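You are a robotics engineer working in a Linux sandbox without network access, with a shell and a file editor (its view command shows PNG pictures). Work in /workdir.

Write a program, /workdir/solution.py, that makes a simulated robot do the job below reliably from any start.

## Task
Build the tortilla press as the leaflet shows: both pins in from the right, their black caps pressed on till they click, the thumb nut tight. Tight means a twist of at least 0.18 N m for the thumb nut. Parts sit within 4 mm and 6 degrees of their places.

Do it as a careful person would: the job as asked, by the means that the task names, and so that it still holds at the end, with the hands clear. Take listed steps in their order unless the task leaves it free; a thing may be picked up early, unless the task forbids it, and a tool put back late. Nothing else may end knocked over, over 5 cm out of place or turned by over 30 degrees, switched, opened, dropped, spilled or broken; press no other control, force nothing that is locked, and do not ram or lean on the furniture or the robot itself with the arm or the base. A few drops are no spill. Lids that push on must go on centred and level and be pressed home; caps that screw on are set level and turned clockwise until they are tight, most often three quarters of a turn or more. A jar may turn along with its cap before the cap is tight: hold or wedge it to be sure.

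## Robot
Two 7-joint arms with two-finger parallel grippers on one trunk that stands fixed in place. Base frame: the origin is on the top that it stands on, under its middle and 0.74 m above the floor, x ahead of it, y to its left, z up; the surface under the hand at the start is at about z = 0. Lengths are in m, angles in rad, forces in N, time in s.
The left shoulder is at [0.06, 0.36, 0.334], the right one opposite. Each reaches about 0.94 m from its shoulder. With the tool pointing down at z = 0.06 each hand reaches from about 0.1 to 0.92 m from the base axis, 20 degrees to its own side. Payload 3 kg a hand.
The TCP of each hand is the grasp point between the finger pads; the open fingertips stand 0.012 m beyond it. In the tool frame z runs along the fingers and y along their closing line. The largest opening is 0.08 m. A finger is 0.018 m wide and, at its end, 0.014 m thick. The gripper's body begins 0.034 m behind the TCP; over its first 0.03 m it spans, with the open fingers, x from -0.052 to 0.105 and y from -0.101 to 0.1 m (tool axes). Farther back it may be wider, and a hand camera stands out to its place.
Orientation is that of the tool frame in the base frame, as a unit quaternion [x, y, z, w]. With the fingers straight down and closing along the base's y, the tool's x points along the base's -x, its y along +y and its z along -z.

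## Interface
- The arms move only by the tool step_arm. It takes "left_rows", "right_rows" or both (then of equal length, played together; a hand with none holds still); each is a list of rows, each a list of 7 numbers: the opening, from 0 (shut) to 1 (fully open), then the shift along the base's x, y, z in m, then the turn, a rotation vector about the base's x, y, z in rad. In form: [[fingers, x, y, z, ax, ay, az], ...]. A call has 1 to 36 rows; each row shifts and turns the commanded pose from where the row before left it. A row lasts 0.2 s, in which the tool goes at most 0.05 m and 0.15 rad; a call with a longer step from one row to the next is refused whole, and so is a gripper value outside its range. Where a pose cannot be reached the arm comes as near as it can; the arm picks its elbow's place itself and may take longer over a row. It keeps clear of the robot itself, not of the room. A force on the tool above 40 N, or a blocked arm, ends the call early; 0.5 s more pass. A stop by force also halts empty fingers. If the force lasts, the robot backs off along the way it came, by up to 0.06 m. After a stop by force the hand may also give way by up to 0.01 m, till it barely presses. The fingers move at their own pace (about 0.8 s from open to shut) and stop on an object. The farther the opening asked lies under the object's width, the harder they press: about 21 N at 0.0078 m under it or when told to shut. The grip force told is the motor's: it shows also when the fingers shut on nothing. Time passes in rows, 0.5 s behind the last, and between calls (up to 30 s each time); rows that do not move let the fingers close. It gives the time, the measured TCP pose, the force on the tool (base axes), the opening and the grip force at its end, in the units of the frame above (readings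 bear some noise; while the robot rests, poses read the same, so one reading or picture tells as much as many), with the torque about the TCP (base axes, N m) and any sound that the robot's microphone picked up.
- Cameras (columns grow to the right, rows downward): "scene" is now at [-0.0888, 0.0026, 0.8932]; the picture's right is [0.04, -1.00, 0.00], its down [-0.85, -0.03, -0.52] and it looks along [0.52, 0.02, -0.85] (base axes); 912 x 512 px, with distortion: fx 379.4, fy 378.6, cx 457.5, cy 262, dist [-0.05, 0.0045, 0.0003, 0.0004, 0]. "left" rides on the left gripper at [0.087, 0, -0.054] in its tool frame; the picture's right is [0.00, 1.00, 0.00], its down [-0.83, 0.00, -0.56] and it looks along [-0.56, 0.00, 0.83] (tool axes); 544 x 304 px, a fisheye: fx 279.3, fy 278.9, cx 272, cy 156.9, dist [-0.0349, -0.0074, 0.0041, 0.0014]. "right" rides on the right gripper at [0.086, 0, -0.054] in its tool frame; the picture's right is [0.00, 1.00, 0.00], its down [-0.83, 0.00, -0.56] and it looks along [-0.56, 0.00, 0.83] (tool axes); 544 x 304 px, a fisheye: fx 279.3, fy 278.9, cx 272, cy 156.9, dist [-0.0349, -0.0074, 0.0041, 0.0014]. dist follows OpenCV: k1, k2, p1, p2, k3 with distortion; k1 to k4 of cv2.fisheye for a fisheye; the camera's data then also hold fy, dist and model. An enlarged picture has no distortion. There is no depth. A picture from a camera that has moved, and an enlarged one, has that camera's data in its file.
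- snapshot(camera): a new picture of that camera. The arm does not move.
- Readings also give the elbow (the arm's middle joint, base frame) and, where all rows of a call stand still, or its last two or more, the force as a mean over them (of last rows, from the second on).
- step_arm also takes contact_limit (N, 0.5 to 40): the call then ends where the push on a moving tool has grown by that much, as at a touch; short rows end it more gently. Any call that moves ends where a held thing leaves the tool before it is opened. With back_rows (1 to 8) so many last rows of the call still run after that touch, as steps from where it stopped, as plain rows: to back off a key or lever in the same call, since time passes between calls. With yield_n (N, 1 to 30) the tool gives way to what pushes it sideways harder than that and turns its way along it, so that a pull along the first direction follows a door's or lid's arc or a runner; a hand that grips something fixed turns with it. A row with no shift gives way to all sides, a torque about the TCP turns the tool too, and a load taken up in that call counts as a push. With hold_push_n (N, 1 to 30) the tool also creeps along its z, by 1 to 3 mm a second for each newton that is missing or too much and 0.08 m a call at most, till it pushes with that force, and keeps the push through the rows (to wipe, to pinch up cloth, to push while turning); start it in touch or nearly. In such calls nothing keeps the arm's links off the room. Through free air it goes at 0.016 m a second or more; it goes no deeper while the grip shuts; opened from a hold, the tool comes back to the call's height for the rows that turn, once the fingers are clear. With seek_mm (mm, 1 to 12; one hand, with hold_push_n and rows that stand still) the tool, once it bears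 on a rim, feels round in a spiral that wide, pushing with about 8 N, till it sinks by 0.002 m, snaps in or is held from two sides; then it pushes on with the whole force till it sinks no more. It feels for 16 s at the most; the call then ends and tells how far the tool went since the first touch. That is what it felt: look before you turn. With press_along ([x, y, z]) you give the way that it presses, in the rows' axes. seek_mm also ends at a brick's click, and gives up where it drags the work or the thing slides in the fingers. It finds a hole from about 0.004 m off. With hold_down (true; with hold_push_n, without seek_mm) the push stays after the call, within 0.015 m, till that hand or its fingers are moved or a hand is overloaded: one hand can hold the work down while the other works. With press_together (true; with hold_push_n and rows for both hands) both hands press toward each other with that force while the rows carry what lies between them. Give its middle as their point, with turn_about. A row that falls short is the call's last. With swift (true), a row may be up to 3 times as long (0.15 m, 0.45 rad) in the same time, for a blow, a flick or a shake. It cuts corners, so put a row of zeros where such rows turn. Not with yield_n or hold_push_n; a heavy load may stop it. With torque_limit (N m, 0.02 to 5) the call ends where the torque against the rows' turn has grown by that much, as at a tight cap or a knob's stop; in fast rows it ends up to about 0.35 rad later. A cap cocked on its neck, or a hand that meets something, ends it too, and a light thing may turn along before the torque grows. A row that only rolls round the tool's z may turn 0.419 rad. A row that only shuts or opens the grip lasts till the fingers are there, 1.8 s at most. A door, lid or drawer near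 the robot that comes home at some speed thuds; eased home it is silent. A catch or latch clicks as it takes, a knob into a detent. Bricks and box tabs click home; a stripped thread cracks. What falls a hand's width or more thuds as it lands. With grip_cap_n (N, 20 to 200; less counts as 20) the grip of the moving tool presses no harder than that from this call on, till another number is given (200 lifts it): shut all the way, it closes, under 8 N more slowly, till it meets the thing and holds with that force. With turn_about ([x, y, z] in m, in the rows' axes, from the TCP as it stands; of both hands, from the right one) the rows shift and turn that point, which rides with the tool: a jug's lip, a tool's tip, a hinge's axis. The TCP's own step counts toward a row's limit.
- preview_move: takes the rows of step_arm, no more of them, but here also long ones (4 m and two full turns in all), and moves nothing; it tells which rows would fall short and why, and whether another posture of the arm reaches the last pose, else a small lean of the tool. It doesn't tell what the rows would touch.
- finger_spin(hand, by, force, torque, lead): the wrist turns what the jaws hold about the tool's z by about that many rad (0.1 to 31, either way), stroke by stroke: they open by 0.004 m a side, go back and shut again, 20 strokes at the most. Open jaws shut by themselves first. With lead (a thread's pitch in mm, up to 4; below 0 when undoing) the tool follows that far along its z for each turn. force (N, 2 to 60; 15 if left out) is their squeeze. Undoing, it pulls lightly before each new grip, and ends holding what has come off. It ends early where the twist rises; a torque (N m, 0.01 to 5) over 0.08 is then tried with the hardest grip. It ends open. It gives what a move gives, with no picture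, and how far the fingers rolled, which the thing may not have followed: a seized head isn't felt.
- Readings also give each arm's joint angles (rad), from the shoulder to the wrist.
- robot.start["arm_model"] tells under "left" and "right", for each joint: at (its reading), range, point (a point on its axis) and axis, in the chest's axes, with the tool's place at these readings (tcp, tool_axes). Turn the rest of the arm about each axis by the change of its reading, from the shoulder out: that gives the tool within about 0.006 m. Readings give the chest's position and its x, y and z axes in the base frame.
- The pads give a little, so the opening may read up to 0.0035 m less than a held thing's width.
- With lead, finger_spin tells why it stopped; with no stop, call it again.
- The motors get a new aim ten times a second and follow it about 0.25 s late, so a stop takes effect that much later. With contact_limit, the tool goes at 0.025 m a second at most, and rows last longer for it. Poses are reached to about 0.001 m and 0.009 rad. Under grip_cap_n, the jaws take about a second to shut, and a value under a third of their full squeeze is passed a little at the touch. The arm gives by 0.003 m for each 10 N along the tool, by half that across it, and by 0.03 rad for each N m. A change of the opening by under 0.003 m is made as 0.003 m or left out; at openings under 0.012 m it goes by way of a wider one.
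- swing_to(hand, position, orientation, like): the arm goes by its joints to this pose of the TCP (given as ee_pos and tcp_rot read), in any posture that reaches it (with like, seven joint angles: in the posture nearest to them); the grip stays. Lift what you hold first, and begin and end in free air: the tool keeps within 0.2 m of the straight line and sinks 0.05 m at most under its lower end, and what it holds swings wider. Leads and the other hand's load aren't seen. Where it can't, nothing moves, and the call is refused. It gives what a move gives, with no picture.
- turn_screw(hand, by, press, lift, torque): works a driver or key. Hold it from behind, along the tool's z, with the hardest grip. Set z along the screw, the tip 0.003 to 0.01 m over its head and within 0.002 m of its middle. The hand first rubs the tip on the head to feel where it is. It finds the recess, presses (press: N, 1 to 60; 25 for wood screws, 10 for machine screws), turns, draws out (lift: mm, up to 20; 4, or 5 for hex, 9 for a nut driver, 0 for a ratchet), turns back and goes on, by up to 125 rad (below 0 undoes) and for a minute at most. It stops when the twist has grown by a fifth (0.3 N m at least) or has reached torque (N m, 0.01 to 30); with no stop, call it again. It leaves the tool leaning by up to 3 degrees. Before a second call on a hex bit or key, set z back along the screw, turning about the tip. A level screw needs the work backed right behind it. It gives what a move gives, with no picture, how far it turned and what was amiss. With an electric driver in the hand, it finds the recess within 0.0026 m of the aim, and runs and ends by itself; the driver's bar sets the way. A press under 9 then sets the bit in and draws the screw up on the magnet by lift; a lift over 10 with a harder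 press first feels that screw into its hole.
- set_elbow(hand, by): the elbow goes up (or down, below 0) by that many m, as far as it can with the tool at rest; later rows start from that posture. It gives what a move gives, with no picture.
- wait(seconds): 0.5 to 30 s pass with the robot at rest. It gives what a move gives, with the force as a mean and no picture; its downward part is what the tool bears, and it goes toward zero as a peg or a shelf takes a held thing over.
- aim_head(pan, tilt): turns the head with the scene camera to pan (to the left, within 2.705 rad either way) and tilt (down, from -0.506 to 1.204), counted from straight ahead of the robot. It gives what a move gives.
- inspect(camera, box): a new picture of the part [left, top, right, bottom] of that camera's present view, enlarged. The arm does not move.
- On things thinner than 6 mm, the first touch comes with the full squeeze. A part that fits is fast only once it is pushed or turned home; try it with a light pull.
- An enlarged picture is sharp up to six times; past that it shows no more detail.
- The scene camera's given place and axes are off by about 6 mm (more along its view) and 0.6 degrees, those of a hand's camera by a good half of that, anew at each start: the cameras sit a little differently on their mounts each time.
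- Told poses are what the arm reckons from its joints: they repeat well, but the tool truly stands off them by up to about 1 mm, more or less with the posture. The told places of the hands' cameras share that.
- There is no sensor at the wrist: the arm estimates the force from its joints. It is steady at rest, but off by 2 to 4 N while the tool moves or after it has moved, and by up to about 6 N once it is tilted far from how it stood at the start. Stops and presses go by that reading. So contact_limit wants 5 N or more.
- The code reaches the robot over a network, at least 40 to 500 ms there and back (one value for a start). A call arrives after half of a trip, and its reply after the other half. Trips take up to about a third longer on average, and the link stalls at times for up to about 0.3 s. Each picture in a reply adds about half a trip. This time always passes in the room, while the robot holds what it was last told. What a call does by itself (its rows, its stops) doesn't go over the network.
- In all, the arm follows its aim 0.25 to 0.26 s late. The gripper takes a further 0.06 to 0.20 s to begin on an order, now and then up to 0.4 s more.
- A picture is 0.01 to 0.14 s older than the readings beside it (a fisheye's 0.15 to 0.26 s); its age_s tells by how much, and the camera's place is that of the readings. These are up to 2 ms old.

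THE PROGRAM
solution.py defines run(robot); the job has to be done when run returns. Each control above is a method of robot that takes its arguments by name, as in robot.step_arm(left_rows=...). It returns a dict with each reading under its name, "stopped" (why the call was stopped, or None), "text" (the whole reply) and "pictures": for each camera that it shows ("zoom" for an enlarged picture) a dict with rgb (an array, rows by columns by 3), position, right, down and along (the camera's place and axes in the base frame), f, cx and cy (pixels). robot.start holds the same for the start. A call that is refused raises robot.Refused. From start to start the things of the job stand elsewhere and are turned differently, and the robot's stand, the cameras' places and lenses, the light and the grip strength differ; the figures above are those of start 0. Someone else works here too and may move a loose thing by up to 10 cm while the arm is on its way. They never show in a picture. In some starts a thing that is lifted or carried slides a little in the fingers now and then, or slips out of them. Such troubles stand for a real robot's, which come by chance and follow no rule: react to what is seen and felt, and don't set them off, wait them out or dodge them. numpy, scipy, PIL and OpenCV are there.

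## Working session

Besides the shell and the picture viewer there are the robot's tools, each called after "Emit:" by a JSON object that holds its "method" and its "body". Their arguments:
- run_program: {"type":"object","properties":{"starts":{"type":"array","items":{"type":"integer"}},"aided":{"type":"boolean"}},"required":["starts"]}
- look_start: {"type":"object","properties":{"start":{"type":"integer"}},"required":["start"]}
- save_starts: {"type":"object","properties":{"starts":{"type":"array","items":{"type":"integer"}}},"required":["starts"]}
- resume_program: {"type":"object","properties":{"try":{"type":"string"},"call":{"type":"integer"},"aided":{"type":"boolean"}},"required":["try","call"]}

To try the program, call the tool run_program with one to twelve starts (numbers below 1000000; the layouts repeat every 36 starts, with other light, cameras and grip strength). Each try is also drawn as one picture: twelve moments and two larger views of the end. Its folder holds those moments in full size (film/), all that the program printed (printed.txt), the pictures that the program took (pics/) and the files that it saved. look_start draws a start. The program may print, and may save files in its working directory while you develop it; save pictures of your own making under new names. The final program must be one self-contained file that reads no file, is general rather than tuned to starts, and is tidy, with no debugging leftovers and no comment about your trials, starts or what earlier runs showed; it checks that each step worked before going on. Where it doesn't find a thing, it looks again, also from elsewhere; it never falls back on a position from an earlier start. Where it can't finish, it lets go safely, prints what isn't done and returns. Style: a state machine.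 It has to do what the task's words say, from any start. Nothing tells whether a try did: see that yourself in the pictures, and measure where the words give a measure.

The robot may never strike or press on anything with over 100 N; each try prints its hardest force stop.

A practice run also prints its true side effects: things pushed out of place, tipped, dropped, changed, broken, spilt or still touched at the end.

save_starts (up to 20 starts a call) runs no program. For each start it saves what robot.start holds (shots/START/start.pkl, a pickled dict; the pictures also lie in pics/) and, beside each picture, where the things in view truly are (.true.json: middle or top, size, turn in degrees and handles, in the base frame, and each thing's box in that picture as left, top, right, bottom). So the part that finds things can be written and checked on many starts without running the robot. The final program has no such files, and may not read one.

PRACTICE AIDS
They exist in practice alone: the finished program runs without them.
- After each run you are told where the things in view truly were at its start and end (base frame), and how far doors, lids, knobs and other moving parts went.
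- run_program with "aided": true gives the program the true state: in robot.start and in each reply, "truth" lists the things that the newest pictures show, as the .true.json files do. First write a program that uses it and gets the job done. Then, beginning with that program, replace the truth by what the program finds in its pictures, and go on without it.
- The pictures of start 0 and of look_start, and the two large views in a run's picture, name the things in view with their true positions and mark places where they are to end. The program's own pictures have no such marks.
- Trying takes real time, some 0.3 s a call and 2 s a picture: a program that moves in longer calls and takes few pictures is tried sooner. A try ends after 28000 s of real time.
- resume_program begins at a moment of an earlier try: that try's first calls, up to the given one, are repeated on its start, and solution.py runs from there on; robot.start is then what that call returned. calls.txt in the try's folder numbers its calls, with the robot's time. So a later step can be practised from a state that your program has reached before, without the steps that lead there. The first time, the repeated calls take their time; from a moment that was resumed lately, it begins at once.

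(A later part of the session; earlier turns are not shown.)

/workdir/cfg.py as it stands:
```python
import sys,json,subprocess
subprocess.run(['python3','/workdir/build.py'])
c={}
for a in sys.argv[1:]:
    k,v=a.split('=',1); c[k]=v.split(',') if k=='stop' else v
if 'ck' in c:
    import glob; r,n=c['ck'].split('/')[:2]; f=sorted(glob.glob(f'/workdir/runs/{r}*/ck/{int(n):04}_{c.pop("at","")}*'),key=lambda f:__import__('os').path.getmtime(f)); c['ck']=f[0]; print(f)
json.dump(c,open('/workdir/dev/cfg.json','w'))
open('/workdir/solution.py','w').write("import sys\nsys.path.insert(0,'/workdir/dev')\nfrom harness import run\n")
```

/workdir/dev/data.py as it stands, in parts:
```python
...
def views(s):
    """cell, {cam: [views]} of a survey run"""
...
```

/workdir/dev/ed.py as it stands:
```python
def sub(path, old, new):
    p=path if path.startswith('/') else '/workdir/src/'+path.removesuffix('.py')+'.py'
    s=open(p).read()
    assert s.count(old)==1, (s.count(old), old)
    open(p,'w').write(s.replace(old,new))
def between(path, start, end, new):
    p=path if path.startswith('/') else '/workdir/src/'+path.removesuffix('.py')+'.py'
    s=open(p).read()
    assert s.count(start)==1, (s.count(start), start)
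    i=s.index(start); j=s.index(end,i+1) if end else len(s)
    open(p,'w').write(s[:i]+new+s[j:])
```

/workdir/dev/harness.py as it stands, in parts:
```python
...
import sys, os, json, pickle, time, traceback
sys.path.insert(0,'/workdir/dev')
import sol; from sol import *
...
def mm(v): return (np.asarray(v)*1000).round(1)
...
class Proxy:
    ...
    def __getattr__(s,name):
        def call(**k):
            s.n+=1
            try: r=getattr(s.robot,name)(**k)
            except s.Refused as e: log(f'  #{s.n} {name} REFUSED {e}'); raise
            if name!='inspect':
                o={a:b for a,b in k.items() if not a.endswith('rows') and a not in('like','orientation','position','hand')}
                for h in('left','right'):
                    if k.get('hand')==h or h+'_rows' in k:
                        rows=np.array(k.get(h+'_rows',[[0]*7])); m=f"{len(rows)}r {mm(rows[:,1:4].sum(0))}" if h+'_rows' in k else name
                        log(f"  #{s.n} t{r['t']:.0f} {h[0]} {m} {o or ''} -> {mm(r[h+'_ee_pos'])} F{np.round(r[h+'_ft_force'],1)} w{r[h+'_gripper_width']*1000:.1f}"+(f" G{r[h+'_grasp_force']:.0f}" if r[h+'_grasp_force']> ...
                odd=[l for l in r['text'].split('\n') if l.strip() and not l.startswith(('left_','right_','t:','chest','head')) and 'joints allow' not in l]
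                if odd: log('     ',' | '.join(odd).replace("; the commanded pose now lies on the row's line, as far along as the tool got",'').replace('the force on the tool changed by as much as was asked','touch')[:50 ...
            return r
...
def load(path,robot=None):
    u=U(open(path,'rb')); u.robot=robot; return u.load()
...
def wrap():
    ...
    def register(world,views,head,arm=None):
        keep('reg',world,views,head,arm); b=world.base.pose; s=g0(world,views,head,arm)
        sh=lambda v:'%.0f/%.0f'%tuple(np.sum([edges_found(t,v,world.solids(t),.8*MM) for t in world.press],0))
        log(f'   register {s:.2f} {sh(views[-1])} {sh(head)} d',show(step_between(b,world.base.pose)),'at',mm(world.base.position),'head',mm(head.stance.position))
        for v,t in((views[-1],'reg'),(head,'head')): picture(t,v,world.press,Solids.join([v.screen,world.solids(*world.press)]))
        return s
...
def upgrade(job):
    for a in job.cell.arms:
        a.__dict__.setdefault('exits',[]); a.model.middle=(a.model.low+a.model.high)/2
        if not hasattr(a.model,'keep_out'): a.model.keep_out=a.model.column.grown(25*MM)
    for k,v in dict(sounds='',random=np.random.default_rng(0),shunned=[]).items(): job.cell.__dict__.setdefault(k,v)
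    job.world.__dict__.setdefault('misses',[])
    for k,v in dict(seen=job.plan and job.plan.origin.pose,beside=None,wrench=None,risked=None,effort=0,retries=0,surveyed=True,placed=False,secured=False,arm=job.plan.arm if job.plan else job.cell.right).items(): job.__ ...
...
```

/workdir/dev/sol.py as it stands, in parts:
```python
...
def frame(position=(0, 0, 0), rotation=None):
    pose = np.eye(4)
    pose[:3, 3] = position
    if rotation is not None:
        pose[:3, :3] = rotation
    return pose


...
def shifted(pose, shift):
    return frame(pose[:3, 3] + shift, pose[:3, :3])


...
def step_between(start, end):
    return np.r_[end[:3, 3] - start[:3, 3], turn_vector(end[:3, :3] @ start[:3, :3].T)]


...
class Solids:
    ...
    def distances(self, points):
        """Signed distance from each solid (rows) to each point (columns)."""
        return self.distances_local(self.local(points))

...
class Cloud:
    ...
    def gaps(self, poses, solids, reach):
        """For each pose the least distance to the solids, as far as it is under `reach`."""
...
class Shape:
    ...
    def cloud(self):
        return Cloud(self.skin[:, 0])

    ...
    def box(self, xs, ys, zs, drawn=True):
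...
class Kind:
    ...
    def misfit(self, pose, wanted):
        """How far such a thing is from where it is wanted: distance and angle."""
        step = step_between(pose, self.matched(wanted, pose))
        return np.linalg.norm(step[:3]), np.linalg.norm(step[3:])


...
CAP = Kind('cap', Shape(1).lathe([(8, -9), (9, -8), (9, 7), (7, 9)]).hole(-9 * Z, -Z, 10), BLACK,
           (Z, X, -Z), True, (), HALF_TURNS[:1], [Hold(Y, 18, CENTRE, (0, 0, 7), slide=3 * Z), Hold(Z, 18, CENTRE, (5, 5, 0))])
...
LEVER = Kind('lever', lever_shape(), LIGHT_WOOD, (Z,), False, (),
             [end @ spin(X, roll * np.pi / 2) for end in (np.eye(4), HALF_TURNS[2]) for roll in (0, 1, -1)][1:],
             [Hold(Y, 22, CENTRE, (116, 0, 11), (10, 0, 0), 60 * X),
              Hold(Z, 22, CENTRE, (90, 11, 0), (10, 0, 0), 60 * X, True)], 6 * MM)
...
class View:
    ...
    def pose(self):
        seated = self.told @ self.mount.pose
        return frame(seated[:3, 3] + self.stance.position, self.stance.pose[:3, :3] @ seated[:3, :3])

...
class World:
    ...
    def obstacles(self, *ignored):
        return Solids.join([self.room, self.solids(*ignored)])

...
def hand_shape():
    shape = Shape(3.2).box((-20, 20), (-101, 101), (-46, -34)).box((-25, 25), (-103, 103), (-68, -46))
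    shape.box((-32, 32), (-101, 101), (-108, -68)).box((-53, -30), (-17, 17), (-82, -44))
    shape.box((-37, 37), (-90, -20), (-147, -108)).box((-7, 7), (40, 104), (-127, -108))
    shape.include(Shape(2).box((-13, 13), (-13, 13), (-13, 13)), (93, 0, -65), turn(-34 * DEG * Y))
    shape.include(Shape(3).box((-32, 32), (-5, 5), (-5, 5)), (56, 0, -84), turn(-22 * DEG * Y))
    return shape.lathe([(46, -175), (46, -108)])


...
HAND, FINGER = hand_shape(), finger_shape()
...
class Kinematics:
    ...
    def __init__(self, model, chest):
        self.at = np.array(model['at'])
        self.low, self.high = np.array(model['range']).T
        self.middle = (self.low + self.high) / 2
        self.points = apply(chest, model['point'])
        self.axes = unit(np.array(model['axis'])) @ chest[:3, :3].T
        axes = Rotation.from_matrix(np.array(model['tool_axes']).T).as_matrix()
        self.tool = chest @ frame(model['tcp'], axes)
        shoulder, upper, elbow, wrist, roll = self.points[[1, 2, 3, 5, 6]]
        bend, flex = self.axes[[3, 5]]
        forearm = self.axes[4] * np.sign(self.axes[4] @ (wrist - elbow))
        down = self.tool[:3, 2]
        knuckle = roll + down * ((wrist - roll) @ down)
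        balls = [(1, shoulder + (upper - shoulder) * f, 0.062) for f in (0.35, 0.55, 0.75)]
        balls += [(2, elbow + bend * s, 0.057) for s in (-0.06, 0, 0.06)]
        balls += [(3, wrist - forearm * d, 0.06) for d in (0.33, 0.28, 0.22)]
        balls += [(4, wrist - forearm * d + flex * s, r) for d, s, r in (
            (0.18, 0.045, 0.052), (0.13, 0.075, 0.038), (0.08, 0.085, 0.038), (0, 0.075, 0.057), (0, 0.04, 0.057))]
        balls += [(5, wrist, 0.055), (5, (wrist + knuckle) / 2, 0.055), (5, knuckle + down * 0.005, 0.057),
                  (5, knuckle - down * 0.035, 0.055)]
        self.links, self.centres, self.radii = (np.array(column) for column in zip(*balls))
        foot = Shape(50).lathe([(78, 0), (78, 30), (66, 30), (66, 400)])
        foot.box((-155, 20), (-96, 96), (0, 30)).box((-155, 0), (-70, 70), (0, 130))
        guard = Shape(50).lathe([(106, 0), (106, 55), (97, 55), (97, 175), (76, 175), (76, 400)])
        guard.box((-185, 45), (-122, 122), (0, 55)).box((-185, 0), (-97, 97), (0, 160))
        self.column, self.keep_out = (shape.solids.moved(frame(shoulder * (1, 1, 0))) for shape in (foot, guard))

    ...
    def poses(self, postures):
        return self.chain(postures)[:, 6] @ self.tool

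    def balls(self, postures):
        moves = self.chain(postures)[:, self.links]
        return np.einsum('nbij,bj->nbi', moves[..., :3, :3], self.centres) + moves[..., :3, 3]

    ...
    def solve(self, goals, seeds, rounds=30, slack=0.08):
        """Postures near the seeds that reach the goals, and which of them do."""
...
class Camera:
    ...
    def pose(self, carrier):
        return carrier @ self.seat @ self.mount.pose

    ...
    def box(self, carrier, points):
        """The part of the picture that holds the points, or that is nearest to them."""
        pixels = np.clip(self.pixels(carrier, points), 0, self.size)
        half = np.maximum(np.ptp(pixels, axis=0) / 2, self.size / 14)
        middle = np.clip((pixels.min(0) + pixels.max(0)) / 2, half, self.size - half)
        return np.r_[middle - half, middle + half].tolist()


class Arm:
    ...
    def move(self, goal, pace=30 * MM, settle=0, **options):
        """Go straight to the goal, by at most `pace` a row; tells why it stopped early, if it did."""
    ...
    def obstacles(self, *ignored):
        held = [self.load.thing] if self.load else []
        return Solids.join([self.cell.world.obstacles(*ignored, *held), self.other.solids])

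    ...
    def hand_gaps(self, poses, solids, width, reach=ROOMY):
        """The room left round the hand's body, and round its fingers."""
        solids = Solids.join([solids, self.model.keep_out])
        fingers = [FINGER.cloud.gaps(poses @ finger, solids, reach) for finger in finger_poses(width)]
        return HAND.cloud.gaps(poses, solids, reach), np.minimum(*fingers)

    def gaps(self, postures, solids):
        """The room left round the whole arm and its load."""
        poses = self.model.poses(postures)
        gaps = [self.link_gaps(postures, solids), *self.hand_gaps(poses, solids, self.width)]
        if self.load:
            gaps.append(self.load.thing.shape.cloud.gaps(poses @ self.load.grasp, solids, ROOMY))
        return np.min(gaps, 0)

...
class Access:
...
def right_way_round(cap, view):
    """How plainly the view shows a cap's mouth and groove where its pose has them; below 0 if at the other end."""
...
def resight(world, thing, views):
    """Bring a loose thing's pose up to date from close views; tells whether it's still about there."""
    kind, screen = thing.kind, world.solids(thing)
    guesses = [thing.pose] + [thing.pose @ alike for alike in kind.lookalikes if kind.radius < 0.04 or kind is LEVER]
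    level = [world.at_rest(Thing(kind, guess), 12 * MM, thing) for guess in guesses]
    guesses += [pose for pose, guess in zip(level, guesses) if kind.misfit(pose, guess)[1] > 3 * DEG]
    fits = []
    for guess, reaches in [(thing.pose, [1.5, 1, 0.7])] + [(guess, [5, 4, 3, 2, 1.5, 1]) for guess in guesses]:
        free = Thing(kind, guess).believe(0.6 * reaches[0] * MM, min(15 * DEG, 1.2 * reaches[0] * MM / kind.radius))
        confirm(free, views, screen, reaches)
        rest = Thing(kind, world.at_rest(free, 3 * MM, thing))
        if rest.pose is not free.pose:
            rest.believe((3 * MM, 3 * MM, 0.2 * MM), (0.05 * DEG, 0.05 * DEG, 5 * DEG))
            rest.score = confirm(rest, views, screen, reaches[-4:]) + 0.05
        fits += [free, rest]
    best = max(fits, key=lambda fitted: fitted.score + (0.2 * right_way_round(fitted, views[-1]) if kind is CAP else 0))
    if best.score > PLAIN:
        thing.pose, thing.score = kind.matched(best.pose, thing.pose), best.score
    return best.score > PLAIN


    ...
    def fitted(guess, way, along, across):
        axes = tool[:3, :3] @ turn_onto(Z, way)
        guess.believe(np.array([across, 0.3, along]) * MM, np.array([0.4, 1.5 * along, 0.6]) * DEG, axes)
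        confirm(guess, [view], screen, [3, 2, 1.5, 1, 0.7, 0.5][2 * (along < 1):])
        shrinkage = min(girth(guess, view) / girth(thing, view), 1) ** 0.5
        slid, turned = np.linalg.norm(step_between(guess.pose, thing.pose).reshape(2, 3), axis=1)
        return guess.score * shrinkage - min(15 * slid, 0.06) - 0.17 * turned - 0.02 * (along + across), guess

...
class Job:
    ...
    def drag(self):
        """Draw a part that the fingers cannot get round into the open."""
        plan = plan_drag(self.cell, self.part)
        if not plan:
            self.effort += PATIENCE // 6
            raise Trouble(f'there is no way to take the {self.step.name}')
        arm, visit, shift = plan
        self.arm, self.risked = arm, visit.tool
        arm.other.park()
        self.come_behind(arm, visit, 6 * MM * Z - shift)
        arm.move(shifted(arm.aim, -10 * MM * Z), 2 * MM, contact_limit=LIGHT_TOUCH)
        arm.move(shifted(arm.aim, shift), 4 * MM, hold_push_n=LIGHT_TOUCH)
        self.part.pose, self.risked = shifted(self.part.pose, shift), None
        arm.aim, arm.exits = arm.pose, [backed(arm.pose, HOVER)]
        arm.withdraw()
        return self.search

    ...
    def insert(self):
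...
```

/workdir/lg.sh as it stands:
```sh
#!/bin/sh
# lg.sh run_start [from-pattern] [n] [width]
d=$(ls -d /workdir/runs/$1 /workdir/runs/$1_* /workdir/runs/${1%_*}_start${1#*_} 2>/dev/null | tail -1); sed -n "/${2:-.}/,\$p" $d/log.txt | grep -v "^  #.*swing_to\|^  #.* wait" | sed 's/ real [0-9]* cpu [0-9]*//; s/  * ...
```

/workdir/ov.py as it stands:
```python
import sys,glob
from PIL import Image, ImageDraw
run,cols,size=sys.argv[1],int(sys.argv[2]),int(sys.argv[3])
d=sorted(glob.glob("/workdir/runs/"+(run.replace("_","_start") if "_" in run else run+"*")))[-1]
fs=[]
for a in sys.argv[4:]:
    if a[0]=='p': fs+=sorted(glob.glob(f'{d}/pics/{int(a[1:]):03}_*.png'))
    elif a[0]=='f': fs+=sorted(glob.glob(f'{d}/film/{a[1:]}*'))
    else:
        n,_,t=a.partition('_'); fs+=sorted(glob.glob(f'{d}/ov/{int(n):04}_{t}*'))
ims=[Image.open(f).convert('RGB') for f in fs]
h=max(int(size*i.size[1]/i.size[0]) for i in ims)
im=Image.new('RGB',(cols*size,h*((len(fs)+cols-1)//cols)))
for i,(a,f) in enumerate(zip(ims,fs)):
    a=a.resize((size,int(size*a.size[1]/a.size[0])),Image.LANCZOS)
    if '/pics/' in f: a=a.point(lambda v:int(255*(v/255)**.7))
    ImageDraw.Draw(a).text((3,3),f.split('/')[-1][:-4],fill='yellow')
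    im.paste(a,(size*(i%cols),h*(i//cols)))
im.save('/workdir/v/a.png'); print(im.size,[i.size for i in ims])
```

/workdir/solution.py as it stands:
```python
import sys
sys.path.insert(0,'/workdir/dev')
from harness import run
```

View /workdir/v/a.png

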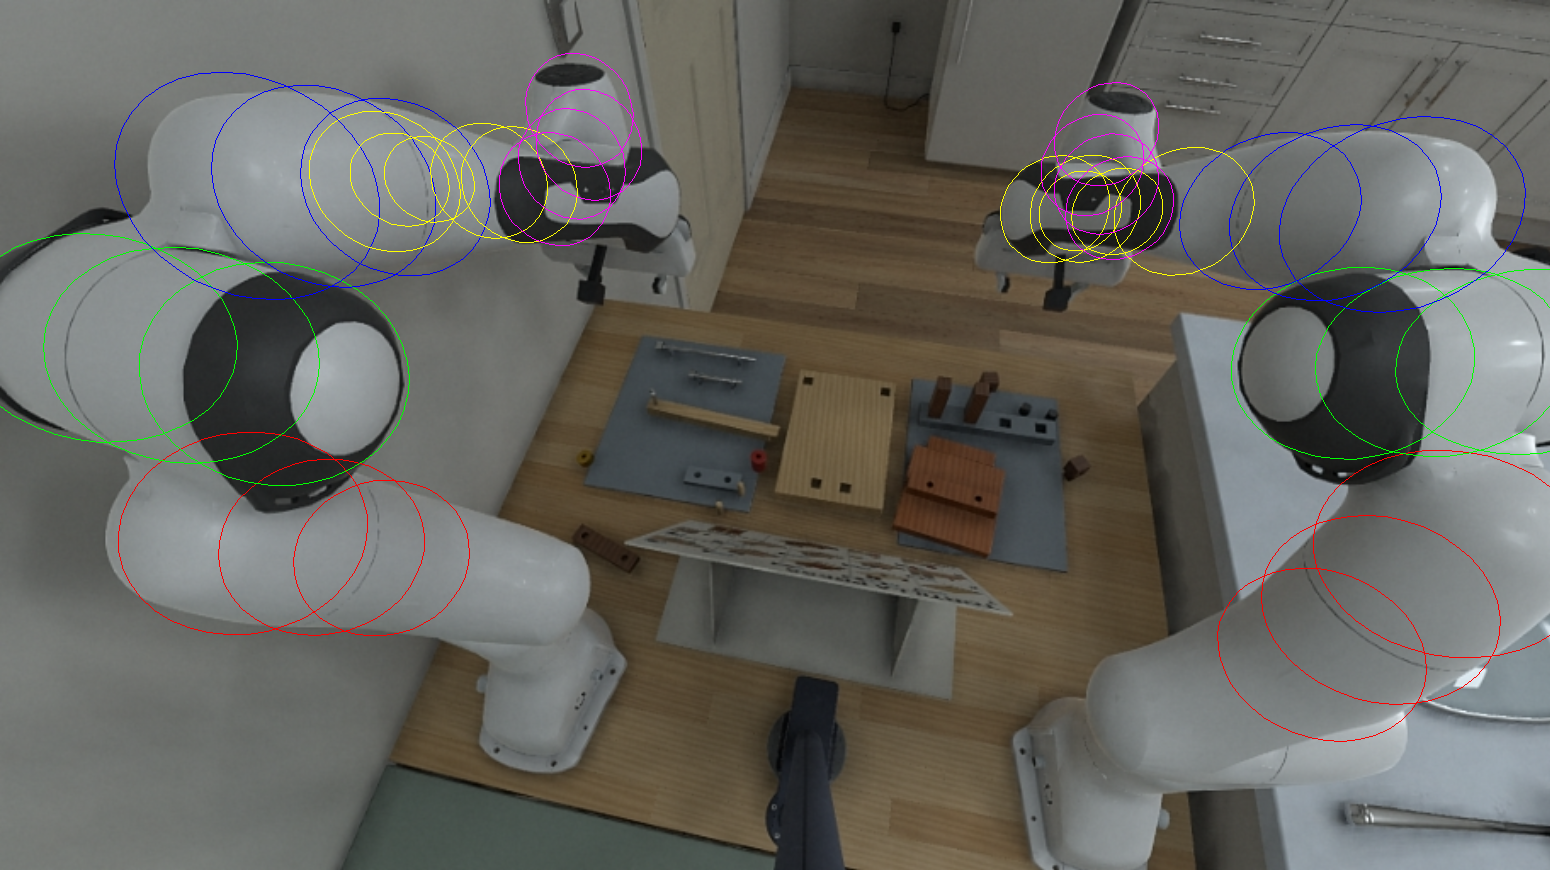

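```bash
cd /workdir/dev; cat > /tmp/e.py <<'E'
import sys; sys.path.insert(0,'/workdir/dev')
from ed import *
sub('50_arm','''        bend, flex = self.axes[[3, 5]]
''','''        bend, inward = self.axes[3], self.axes[5] * -np.sign(self.axes[5, 1] * shoulder[1])
''')
sub('50_arm','wrist - forearm * d + flex * s','wrist - forearm * d + inward * s')
sub('50_arm','''    shape.box((-37, 37), (-90, -20), (-147, -108)).box((-7, 7), (40, 104), (-127, -108))''','''    shape.box((-37, 37), (-90, 90), (-147, -108)).box((-7, 7), (-104, 104), (-127, -108))''')
sub('/workdir/dev/harness.py','''        if not hasattr(a.model,'keep_out')''','''        m=a.model; inward=m.axes[5]*-np.sign(m.axes[5,1]*m.points[0,1]); off=(m.centres[9:14]-m.points[5])@inward; m.centres[9:14]+=(abs(off)-off)[:,None]*inward
        if not hasattr(a.model,'keep_out')''')
sub('/workdir/dev/harness.py','''{sh(views[-1])} {sh(head)}''','''{views and sh(views[-1])} {sh(head)}''')
sub('/workdir/dev/harness.py','''for v,t in((views[-1],'reg'),(head,'head')):''','''for v,t in(((views or [head])[-1],'reg'),(head,'head')):''')
sub('/workdir/dev/harness.py','''and 'joints allow' not in l]''','''and 'joints allow' not in l and not l.startswith('stops so far')]''')
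E
python3 /tmp/e.py; cd ..; python3 cfg.py keep=1 maxt=5; cd dev; ls ../runs/034_start27/ck | grep "^03[23]" | tr '\n' ' '; cat > t52.py <<'E'
from harness import *
for f in ['034_start30/ck/0326_recover','034_start27/ck/0327_search','034_start27/ck/0340_search','034_start30/ck/0340_search']:
    job,name=load(f'../runs/{f}.pkl'); upgrade(job); a=job.arm
    p=a.posture
    if 'search' in f: p=a.model.solve(a.pose@frame(Z*.06),p)[0][0]
    print(f,p,mm(a.model.poses(p)[0][:3,3]))
    b=a.model.balls(p)[0]; so=a.obstacles(job.part); d=so.distances(b)-a.model.radii; i,j=np.unravel_index(d.argmin(),d.shape)
    print(' link',a.model.links[j],mm(b[j]),mm(d.min()),mm(so.poses[i,:3,3]),'hand',[mm(g) for g in a.hand_gaps(a.model.poses(p),so,0)],'own',mm(HAND.cloud.gaps(a.model.poses(p),a.model.column,.1)))
    print(' self',mm((np.linalg.norm(b[9:,None]-b[None,:3],axis=2)-a.model.radii[9:,None]-.062).min()), mm(np.linalg.norm(b[9:]-a.model.points[0],axis=1)-a.model.radii[9:]))
E
python3 t52.py
```

```text
0327_search.pkl 0333_choose.pkl 0333_drag.pkl 034_start30/ck/0326_recover [ 1.75  0.02 -2.07  2.83 -2.5  -0.07 -1.23] [330.2 389.3  95.9]
 link 4 [266.  492.8 299.4] -1.8 [450. 624. 750.] hand [array([30.]), array([30.])] own [100.]
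 self 89.7 [193.1 185.2 182.7 190.4 203.8 225.7 193.7 166.  153.4]
034_start27/ck/0327_search [ 0.36  0.28  0.1   2.84  2.35 -0.04 -1.36] [261.5 327.3  26.4]
 link 5 [289.5 243.9 233.4] 57.8 [219.   23.2 132.4] hand [array([25.3]), array([14.4])] own [59.5]
 self 128.3 [245.9 275.7 284.2 273.5 247.  221.2 194.4 173.2 159.9]
034_start27/ck/0340_search [-0.1   0.3  -0.12  2.8  -2.41 -0.06 -0.43] [272.3 350.   24.7]
 link 4 [262.  465.5 231.5] 25.5 [450. 624. 750.] hand [array([30.]), array([12.6])] own [77.9]
 self 91.0 [195.  185.1 182.6 192.8 209.2 234.1 205.1 181.  167.8]
034_start30/ck/0340_search [-0.31  0.27 -0.    2.87 -2.31  0.   -1.15] [256.3 357.3  25.1]
 link 2 [197.1 468.1 616.5] 22.9 [450. 624. 750.] hand [array([20.3]), array([13.])] own [76.3]
 self 73.8 [176.8 161.2 155.  164.4 183.1 210.6 185.6 166.9 152.9]
```

```bash
cd /workdir; ls runs/034_start30/ov | grep "see" | sed -n '/^03[78]/p' | tr '\n' ' '; python3 ov.py 034_30 4 400 612 616 620 $(ls runs/034_start30/ov | grep "^03[78].*see" | head -1 | cut -c1-4); grep -A8 "choose .lever" runs/034_start30/log.txt | grep "resight\|plan" | head -5
```

```text
0380_see.jpg 0384_see.jpg 0388_see.jpg (1600, 400) [(544, 544), (544, 544), (544, 544), (544, 544)]
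   plan lever [479.2 240.7  16.9] 3s left 1.2 g 0.0 (0, 1, 0, 0) pick 0.6/0 place 0.6/0  
   resight lever True 0.98 d [-0.1  0.1  0. ] [  -0.    0. -180.] at [479.1 240.8  16.9] [ 0. -0.  1.]
   plan lever [479.1 240.8  16.9] 1s left 1.1 g 0.0 (0, 1, 0, 0) pick 0.5/0 place 0.5/0  
   resight lever True 1.03 d [ 0.1 -0.9  0. ] [ -0.  -0. 180.] at [479.2 239.9  16.9] [-0. -0.  1.]
   plan lever [479.2 239.9  16.9] 1s left 1.2 g 0.0 (0, 1, 0, 0) pick 0.6/0 place 0.6/0  
```

View /workdir/v/a.png

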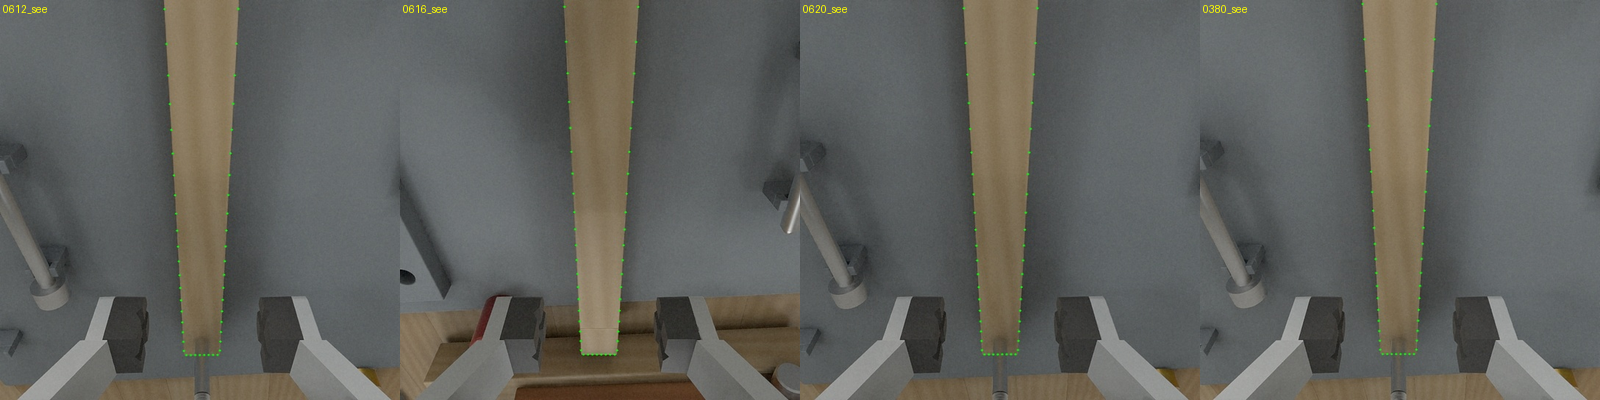

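```bash
cd /workdir/dev; cat > t54.py <<'E'
import glob,sys,collections
from harness import *
import sol
c0=sol.confirm
for f in sorted(glob.glob('../runs/03[24]_*/fits/*_see.pkl')):
    try: world,thing,views=load(f)
    except Exception as e: continue
    if not thing.kind.lookalikes or thing.kind is CAP or (thing.kind.radius>.04 and thing.kind is not LEVER): continue
    if '034_start30' in f and f[-12:-8]>'0390': continue
    rec=[]
    def c(t,v,s,r):
        x=c0(t,v,s,r); rec.append((thing.kind.misfit(t.pose,thing.pose)[1]>1,x,round(float(step_between(t.pose,thing.pose)[5]),1))); return x
    sol.confirm=c; p=thing.pose; resight(world,thing,views)
    same=max(x for fl,x,_ in rec if not fl); fl=max((x,a) for fl,x,a in rec if fl)
    if fl[0]>same-.06: print(thing.kind.name,f[8:-8].replace('start','').replace('/fits',''),len(views),'%.2f %.2f'%(same,fl[0]),fl[1])
E
python3 t54.py
```

```text
lever 032_0/0415 1 0.83 0.83 3.1
lever 032_0/0419 1 0.54 0.96 3.1
lever 032_0/0423 1 0.84 0.83 3.1
lever 032_0/0425 2 0.82 0.85 3.1
lever 032_0/0430 1 0.53 0.96 -3.1
lever 032_0/0434 1 0.84 0.82 3.1
lever 032_0/0436 2 0.82 0.84 3.1
lever 032_13/0342 1 0.79 0.78 3.1
lever 032_13/0344 2 0.87 0.85 -3.1
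lever 032_4/0356 1 0.82 0.81 3.1
lever 032_4/0358 2 0.89 0.88 3.1
short post 032_8/0133 1 0.63 0.63 -0.0
short post 032_8/0135 2 0.61 0.61 -0.0
lever 034_27/0400 1 0.79 0.80 3.1
lever 034_27/0404 1 0.56 0.97 -3.1
lever 034_27/0408 1 0.79 0.79 3.1
lever 034_27/0412 1 0.57 0.97 -3.1
lever 034_27/0416 1 0.78 0.78 3.1
lever 034_27/0418 2 0.84 0.84 3.1
lever 034_30/0380 1 0.78 0.93 3.1
lever 034_30/0384 1 0.55 0.98 -3.1
lever 034_30/0388 1 0.82 0.93 -3.1
short post 034_8/0134 1 0.63 0.63 -0.0
short post 034_8/0136 2 0.61 0.59 -0.0
short post 034_8/0177 2 0.13 0.13 -1.6
short post 034_8/0194 2 0.84 0.80 -0.0
```

```bash
cd /workdir/dev; cat > /tmp/e.py <<'E'
import sys; sys.path.insert(0,'/workdir/dev')
from ed import *
sub('85_sight','''    best = max(fits, key=lambda fitted: fitted.score + (0.2 * right_way_round(fitted, views[-1]) if kind is CAP else 0))
''','''
    def merit(fitted):
        if kind is CAP:
            return fitted.score + 0.2 * right_way_round(fitted, views[-1])
        return fitted.score - 0.2 * (kind is LEVER and kind.misfit(fitted.pose, thing.pose)[1] > 45 * DEG)

    best = max(fits, key=merit)
''')
sub('90_job','''        arm.move(shifted(arm.aim, shift), 4 * MM, hold_push_n=LIGHT_TOUCH)
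''','''        arm.move(shifted(arm.aim, -2 * MM * Z))
        arm.move(shifted(arm.aim, shift), 4 * MM, contact_limit=SEATING_PUSH)
''')
E
python3 /tmp/e.py; cd ..; python3 ov.py 034_8 4 400 134 136 177 194;  ./lg.sh 034_8 "choose .left short" 100 150 | grep -v "^ #\|register"
```

```text
(1600, 800) [(544, 544), (544, 544), (544, 544), (544, 544), (544, 544), (544, 544)]
== #105 choose [left short post]
 plan short post [483.4 -140.3 37.9] 1s right 0.2 g 0.0 (0, 1, 0, 0) pick 0.1/0 place 0.1/0 
== #105 approach [left short post]
 resight short post True 0.95 d [0.7 0.2 -0. ] [0. -0. -0.] at [484.1 -140.2 37.9] [-0. -0. 1.]
 resight short post True 0.91 d [0.2 -0.2 -0.1] [0. -0. 0.] at [484.3 -140.4 37.8] [-0. -0. 1.]
== #112 grasp [left short post]
== #115 carry [left short post]
 load True 0.89 d [-0.3 -0.4 -0.4] [-0.3 -0.6 0.3]
== #118 line_up [left short post]
 load True 0.78 d [-0. -0. -0.1] [-0.2 0.4 0.1]
 load True 0.75 d [0.1 -0. 0.1] [0. 0.1 -0. ]
== #124 insert [left short post]
  3 (right hand): touch
 the right tool went since the first touch: [-0.0013, -0.0025, 0.0] |  2 (right hand): it sank and bears again, or is held from two sides; the command
== #128 verify [left short post]
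 confirm left short post 0.93 0.93/0.60/0.7 0.00/0.00/0.0 off [-0.8 0.1 -0. ] [0.4 -0. 0.1]
== #130 tick_off [left short post]
== #130 choose [right short post]
 plan short post [729.2 -365.1 12. ] 5s right 3.5 g 0.1 (2, 1, 270, 0) pick 0.2/0 place 0.1/0 [500. -25. 43.9]
== #130 approach [right short post]
 resight short post True 0.68 d [-0.7 -0.6 -0. ] [-0. -0. -0.3] at [728.5 -365.8 12. ] [0.95 -0.3 0. ]
 resight short post True 0.64 d [0.1 -0.2 0. ] [0. -0. 0.8] at [728.6 -366. 12. ] [0.96 -0.29 -0. ]
== #136 grasp [right short post]
== #139 carry [right short post]
 load True 0.55 d [-0.3 -0.3 -0.4] [-0.3 0.3 0.3]
== #142 lay_down [right short post]
 load True 0.69 d [0.1 -0.1 0.1] [-0.2 0.4 0. ]
  4 (right hand): touch
== #147 choose [right short post]
 plan short post [500. -25.3 44.3] 1s right 1.8 g 0.4 (0, 1, 50, 0) pick 0.6/40 place 0.8/50 
== #147 approach [right short post]
 resight short post True 0.97 d [1.6 1.1 -0.2] [0.4 -0.2 -0.4] at [501.6 -24.2 44.1] [-0.01 -1. 0. ]
 resight short post True 0.98 d [-0.2 -2. 0.6] [-0. -0. -0.7] at [501.5 -26.2 44.7] [-0.02 -1. 0. ]
== #153 grasp [right short post]
== #157 carry [right short post]
 load True 0.93 d [-0.1 -0.4 -0.1] [-0.1 0.1 -0.3]
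 stopped (right hand): the held thing left the tool; the commanded pose is now the measured one
PRINT Trouble: the right arm was stopped on its way: stopped (right hand): the held thing left the tool; the commanded pose is now the measured one
== #161 recover [right short post]
== #161 verify [right short post]
 confirm right short post 0.21 0.00/0.00/0.0 0.15/0.15/0.7 off [0. 0. 0.] [0. 0. 0.]
 confirm right short post 0.14 0.08/0.12/0.7 0.00/0.00/0.0 off [0. 0. 0.] [0. 0. 0.]
 confirm right short post 0.14 0.10/0.17/0.7 0.14/0.13/0.7 off [0. 0. 0.] [0. 0. 0.]
PRINT The right short post is not seen in its place
== #171 search [right short post]
 resight short post False 0.93 d [0. 0. 0.] [0. 0. 0.] at [580.7 -47.2 46.1] [-0. -0. 1.]
 find 2s MISSING ['short post'] leads short post 0.35 [573 -259 40] short post 0.31 [571 -197 42] short post 0.30 [571 -138 41]
 find 4s MISSING ['short post'] leads short post 0.35 [573 -259 40] short post 0.31 [571 -197 42] short post 0.30 [571 -138 41]
 find 1s MISSING ['short post'] leads short post 0.35 [573 -259 40] short post 0.31 [571 -197 42] short post 0.30 [571 -138 41]
 find 4s short post 0.83 [656 78 12] 
== #188 choose [right short post]
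 plan short post [655.9 78.3 12.1] 9s left 3.9 g 0.2 (2, -1, 100, 0) pick 0.9/11 place 0.2/10 [500. -25. 44.]
== #188 approach [right short post]
 resight short post True 0.90 d [-0.2 -0.7 -0.1] [-0.3 -0.6 -0.8] at [655.6 77.6 12. ] [-0.94 -0.33 0. ]
 resight short post True 0.89 d [-0. -0.3 0.1] [-0. 0. 0.6] at [655.6 77.3 12.1] [-0.94 -0.34 0. ]
== #194 grasp [right short post]
== #197 carry [right short post]
 load True 0.59 d [-0.3 0.2 -0.4] [0.1 -0.4 0.1]
== #200 lay_down [right short post]
 load True 0.83 d [-0.1 -0. -0.2] [0. -0. -0.]
```

View /workdir/v/a.png

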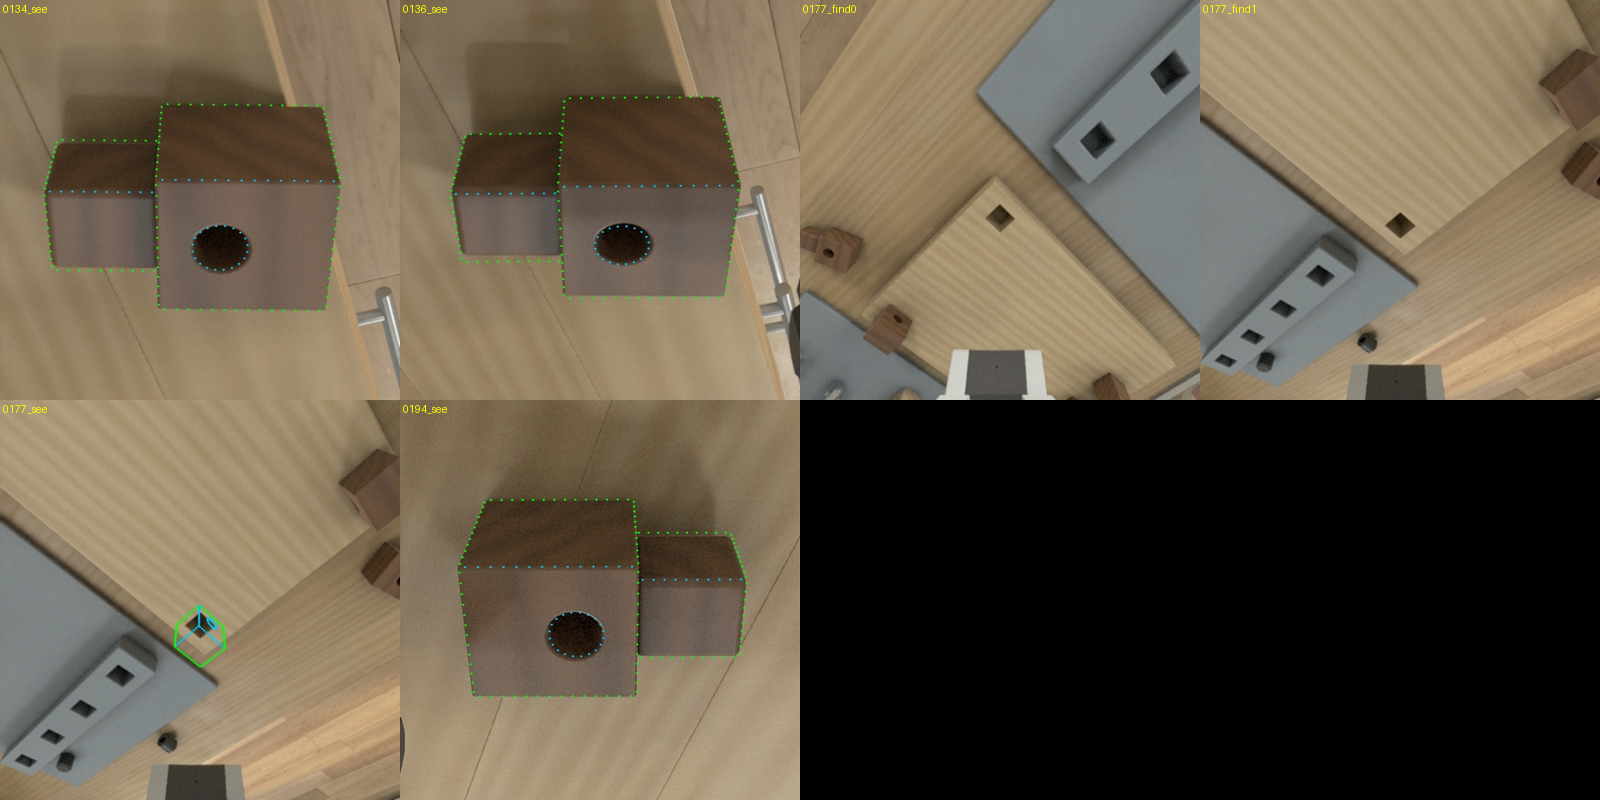

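```bash
cd /workdir; ./lg.sh 034_6 . 24 330 | grep -v "^ #"; echo ======; ./lg.sh 034_14 "choose .right tall" 110 170 | grep -v "^ #.*wait" | tail -62
```

```text
== #0 survey_table [left tall post]
 find 4s leaflet 0.74 [298 26 0] 
 find 32s pin board 0.85 [490 284 0] | post board 0.77 [490 -241 0] 
 find 197s long pin 0.72 [620 289 22] | short pin 0.77 [564 256 23] | tall post 1.14 [569 -206 67] | tall post 1.14 [566 -146 68] | plate 0.85 [379 -308 17] | lever 0.87 [500 290 17] | block 0.82 [366 147 13] | red grip 0.81 [260 283 16] | thumb nut 0.93 [330 392 12] | short post 0.81 [659 -30 12] | short post 0.80 [738 -193 12]
 find 16s MISSING ['dowel'] leads dowel 0.61 [209 264 19] dowel 0.44 [370 239 22] dowel 0.43 [370 189 22]
 find 1s MISSING ['dowel'] leads dowel 0.49 [185 263 4] dowel 0.45 [227 253 10] dowel 0.44 [200 264 18]
 find 0s MISSING ['dowel'] leads dowel 0.48 [189 263 11] dowel 0.45 [218 241 11] dowel 0.38 [202 254 13]
 find 1s MISSING ['dowel'] leads dowel 0.49 [185 263 4] dowel 0.45 [227 253 10] dowel 0.44 [200 264 18]
 find 0s MISSING ['dowel'] leads dowel 0.32 [373 238 25] dowel 0.32 [369 189 23]
 find 0s MISSING ['dowel'] leads dowel 0.32 [373 238 25] dowel 0.32 [369 189 23]
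 find 0s MISSING ['dowel'] leads dowel 0.32 [373 238 25] dowel 0.32 [369 189 23]
PRINT Trouble: the left camera cannot get a view
== #65 recover [left tall post]
== #65 survey_table [left tall post]
 find 2s leaflet 0.72 [299 24 0] 
 find 16s pin board 0.85 [490 284 0] | post board 0.77 [490 -241 0] 
 find 59s long pin 0.72 [620 288 22] | short pin 0.76 [564 256 23] | tall post 1.15 [569 -206 68] | tall post 1.14 [566 -146 67] | plate 0.85 [379 -308 17] | lever 0.87 [500 290 17] | block 0.83 [365 147 13] | red grip 0.85 [260 283 16] | thumb nut 0.93 [329 392 12] | short post 0.81 [659 -30 12] | short post 0.80 [737 -193 13] 
 find 9s MISSING ['cap', 'dowel'] leads dowel 0.61 [209 264 19] dowel 0.44 [369 239 23] dowel 0.44 [657 -191 9]
 find 1s MISSING ['dowel'] leads dowel 0.50 [188 264 7] dowel 0.46 [197 263 17] dowel 0.46 [224 252 7]
 find 1s MISSING ['dowel'] leads dowel 0.49 [189 263 12] dowel 0.44 [217 240 11] dowel 0.38 [199 253 11]
 find 1s MISSING ['dowel'] leads dowel 0.50 [188 264 7] dowel 0.46 [197 263 17] dowel 0.46 [224 252 7]
 find 0s MISSING ['dowel'] leads dowel 0.34 [372 238 25] dowel 0.33 [369 189 24]
 find 0s MISSING ['dowel'] leads dowel 0.34 [372 238 25] dowel 0.33 [369 189 24]
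 find 0s MISSING ['dowel'] leads dowel 0.34 [372 238 25] dowel 0.33 [369 189 24]
======
 register 0.87 47/52 99/113 d [0.4 0.4 -0.3] [-0. -0. -0.1] at [480.3 24.2 -0.1] head [0.4 0.1 0.3]
 #105 t180 r 6r [0.3 0.6 -40.4] -> [382.9 -0.4 121.6] F[-1.2 -1.3 -0.7] w25.7 G27 
 load True 0.74 d [0. 0.1 -0. ] [-0. 0. -0.1]
 register 0.84 23/28 54/63 d [-0.1 -0. 0.3] [0. -0. 0.] at [480.3 24.2 0.2] head [0.4 0. 0.3]
== #107 insert [right tall post]
 #108 t185 r 7r [0. 0. -21.8] {'contact_limit': 8} -> [382.6 0.4 100.6] F[-1.5 -1. 0.7] w25.7 G27 STOP
  7 (right hand): touch
 #109 t187 r 1r [0. 0. 0.] -> [381.9 1.5 100.6] F[-1.7 -0.6 0.2] w41.8 
 #110 t189 r 7r [0.2 0. 60. ] -> [382.3 0.9 160.7] F[-1. -1.2 -1.1] w41.8 
== #110 verify [right tall post]
 register 0.85 86/98 93/109 d [-0.3 0.5 -0.3] [0. -0. -0.] at [480. 24.6 -0.1] head [0.2 0.5 0.1]
 confirm right tall post 0.78 0.94/0.33/0.8 0.00/0.00/0.0 off [0.4 -0.3 0.1] [0.2 0. 0. ]
== #112 tick_off [right tall post]
== #112 choose [left short post]
 plan short post [455.5 -106.7 38. ] 2s right 0.1 g 0.0 (0, 1, 0, 0) pick 0.0/0 place 0.1/0 
== #112 approach [left short post]
 #113 t193 r 1r [0. 0. 0.] -> [382.3 0.9 160.7] F[-0.8 -1.1 -1.1] w41.8 
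 resight short post True 0.90 d [0.6 0.7 -0. ] [0. -0. -0.3] at [456.1 -106. 37.9] [-0. -0. 1.]
 #118 t200 r 6r [0.6 0.7 -30. ] -> [455.8 -106. 71.9] F[-0.4 -0.9 0.7] w41.8 
 resight short post True 0.91 d [0. 0.2 0. ] [-0. 0. 0.] at [456.1 -105.9 37.9] [-0. -0. 1.]
== #119 grasp [left short post]
 #120 t203 r 5r [0. 0.1 -30. ] {'contact_limit': 8} -> [455.7 -106.3 41.9] F[-0.3 0.3 -0.2] w41.8 
 #121 t205 r 1r [0. 0. 0.] -> [455.7 -106.3 42. ] F[-0.4 0.4 0.2] w25.7 G27 
 #122 t207 r 5r [0. 0. 44.] -> [455.8 -106.1 85.4] F[0. -1.4 -0.6] w25.7 G28 
== #122 carry [left short post]
 load True 0.84 d [-0. -0.1 -0. ] [-0.2 -0.5 0.2]
== #126 line_up [left short post]
 load True 0.87 d [-0.1 0. -0.2] [0. -0.4 0.1]
 register 0.88 41/45 286/322 d [-0.3 -0.3 0.1] [-0.1 -0. 0.1] at [479.7 24.4 0. ] head [-0. 0.2 -0. ]
 #129 t216 r 6r [-0.3 -0.2 -40.2] -> [582.1 92.1 71.6] F[-1.6 -1. 0.3] w25.7 G27 
 load True 0.77 d [-0. 0.2 -0.1] [-0.1 -0.1 0.1]
 register 0.88 22/24 256/291 d [0.3 -0.2 0.2] [-0. -0. 0.] at [480. 24.2 0.2] head [0.3 0. 0.3]
 #132 t220 r 5r [0.4 -0.1 0.2] -> [582.1 92.1 71.6] F[-1.6 -1. 0.3] w25.7 G26 
== #132 insert [left short post]
 #133 t222 r 7r [0. 0. -22.1] {'contact_limit': 8} -> [582. 91.4 67.9] F[-0.9 -0.4 0.3] w25.7 G26 STOP
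  3 (right hand): touch
 #134 t241 r 2r [0. 0. 0.] {'press_along': [0.0007088410061058989, -0.0003833746134633703, -0.9999996752841139], 'hold_push_n': 12, 'seek_mm': 4} -> [577.3 88.7 49.9] F[-
 the right tool went since the first touch: [-0.0048, -0.0044, -0.0002]
 #135 t242 r 1r [0. 0. 0.] -> [577.6 88.8 49.7] F[-0.8 -0.4 -0.5] w41.8 
 #136 t244 r 6r [-0.3 0.5 60. ] -> [576.2 88.8 105.2] F[-1.2 0. -0.2] w41.8 
== #136 verify [left short post]
 register 0.49 5/16 149/300 d [-0.5 -0.9 -0.1] [0. 0. 0.7] at [479.5 23.3 0.1] head [-0.2 0.1 -0.3]
== #138 find_press [left short post]
PRINT The press is not where it was
Traceback (most recent call last):
 File "/workdir/dev/harness.py", line 112, in run
 state=inject(job,name,done) or job.advance(state)
 ~~~~~~~~~~~^^^^^^^
 File "/workdir/dev/sol.py", line 2371, in advance
 state = state()
 File "/workdir/dev/sol.py", line 2853, in find_press
 seek_press(self.cell)
 ~~~~~~~~~~^^^^^^^^^^^
 File "/workdir/dev/sol.py", line 2211, in seek_press
 if register(world, [], witness(cell)) < PLAIN:
 ~~~~~~~~^^^^^^^^^^^^^^^^^^^^^^^^^^
 File "/workdir/dev/harness.py", line 58, in register
 log(f' register {s:.2f} {sh(views[-1])} {sh(head)} d',show(step_between(b,world.base.pose)),'at',mm(world.base.position),'head',mm(head.stance.position))
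 ~~~~~^^^^
IndexError: list index out of range

== #141 end built 2
```

```bash
cd /workdir; python3 ov.py 034_14 3 520 127_load 128_reg 131_reg; grep -A3 "#134" runs/034_start14/log.txt | cut -c1-600; ./lg.sh 034_8 "line_up .left short" 14 400; for r in 032_start0 032_start4 032_start13 032_start27 034_start1 034_start27 034_start30; do grep -A3 "insert .* post" runs/$r/log.txt | grep -c "seek_mm"; done
```

```text
(1560, 520) [(544, 544), (544, 544), (544, 544)]
  #134 t241 r 2r [0. 0. 0.] {'press_along': [0.0007088410061058989, -0.0003833746134633703, -0.9999996752841139], 'hold_push_n': 12, 'seek_mm': 4} -> [577.3  88.7  49.9] F[-2.3 -0.8  9.2] w25.7 G27 
      the right tool went since the first touch: [-0.0048, -0.0044, -0.0002]
  #135 t242 r 1r [0. 0. 0.]  -> [577.6  88.8  49.7] F[-0.8 -0.4 -0.5] w41.8 
  #136 t244 r 6r [-0.3  0.5 60. ]  -> [576.2  88.8 105.2] F[-1.2  0.  -0.2] w41.8 
== #118 line_up [left short post]
 load True 0.78 d [-0. -0. -0.1] [-0.2 0.4 0.1]
 register 0.87 41/45 278/320 d [-0.2 -0.3 -0.2] [-0. -0. 0.1] at [480.5 23.9 -0. ] head [0.2 0.4 0.1]
 #121 t204 r 6r [-0.3 -0.1 -40.4] -> [582.5 91.9 71.5] F[1.6 2.7 -3.6] w25.8 G30 
 load True 0.75 d [0.1 -0. 0.1] [0. 0.1 -0. ]
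 register 0.85 22/24 244/288 d [0.4 0.1 -0.2] [-0. -0. 0.] at [481. 24. -0.2] head [0.6 0.4 0.1]
 #124 t208 r 5r [0.4 0.2 -0.1] -> [582.5 91.8 71.5] F[1.6 2.7 -3.6] w25.8 G30 
== #124 insert [left short post]
 #125 t209 r 7r [0. 0. -22.9] {'contact_limit': 8} -> [582.7 93. 64.4] F[0.8 3.3 -3.3] w25.8 G30 STOP
  3 (right hand): touch
 #126 t217 r 2r [0. 0. 0.] {'press_along': [0.0003091574074116639, -5.02088628493554e-05, -0.9999999509503825], 'hold_push_n': 12, 'seek_mm': 4} -> [581.4 90.1 49.6] F[-0.5 3.9 -1.8] w25.8 G30 STOP
 the right tool went since the first touch: [-0.0013, -0.0025, 0.0] |  2 (right hand): it sank and bears again, or is held from two sides; the commanded pose is now the measured one
 #127 t218 r 1r [0. 0. 0.] -> [581.4 90.1 49.5] F[-0.7 2.2 -2.6] w41.8 
 #128 t220 r 6r [-0.5 -0.2 60. ] -> [580.4 89.8 109.2] F[0.4 2.8 -3.3] w41.8 
1
0
1
1
1
0
1
```

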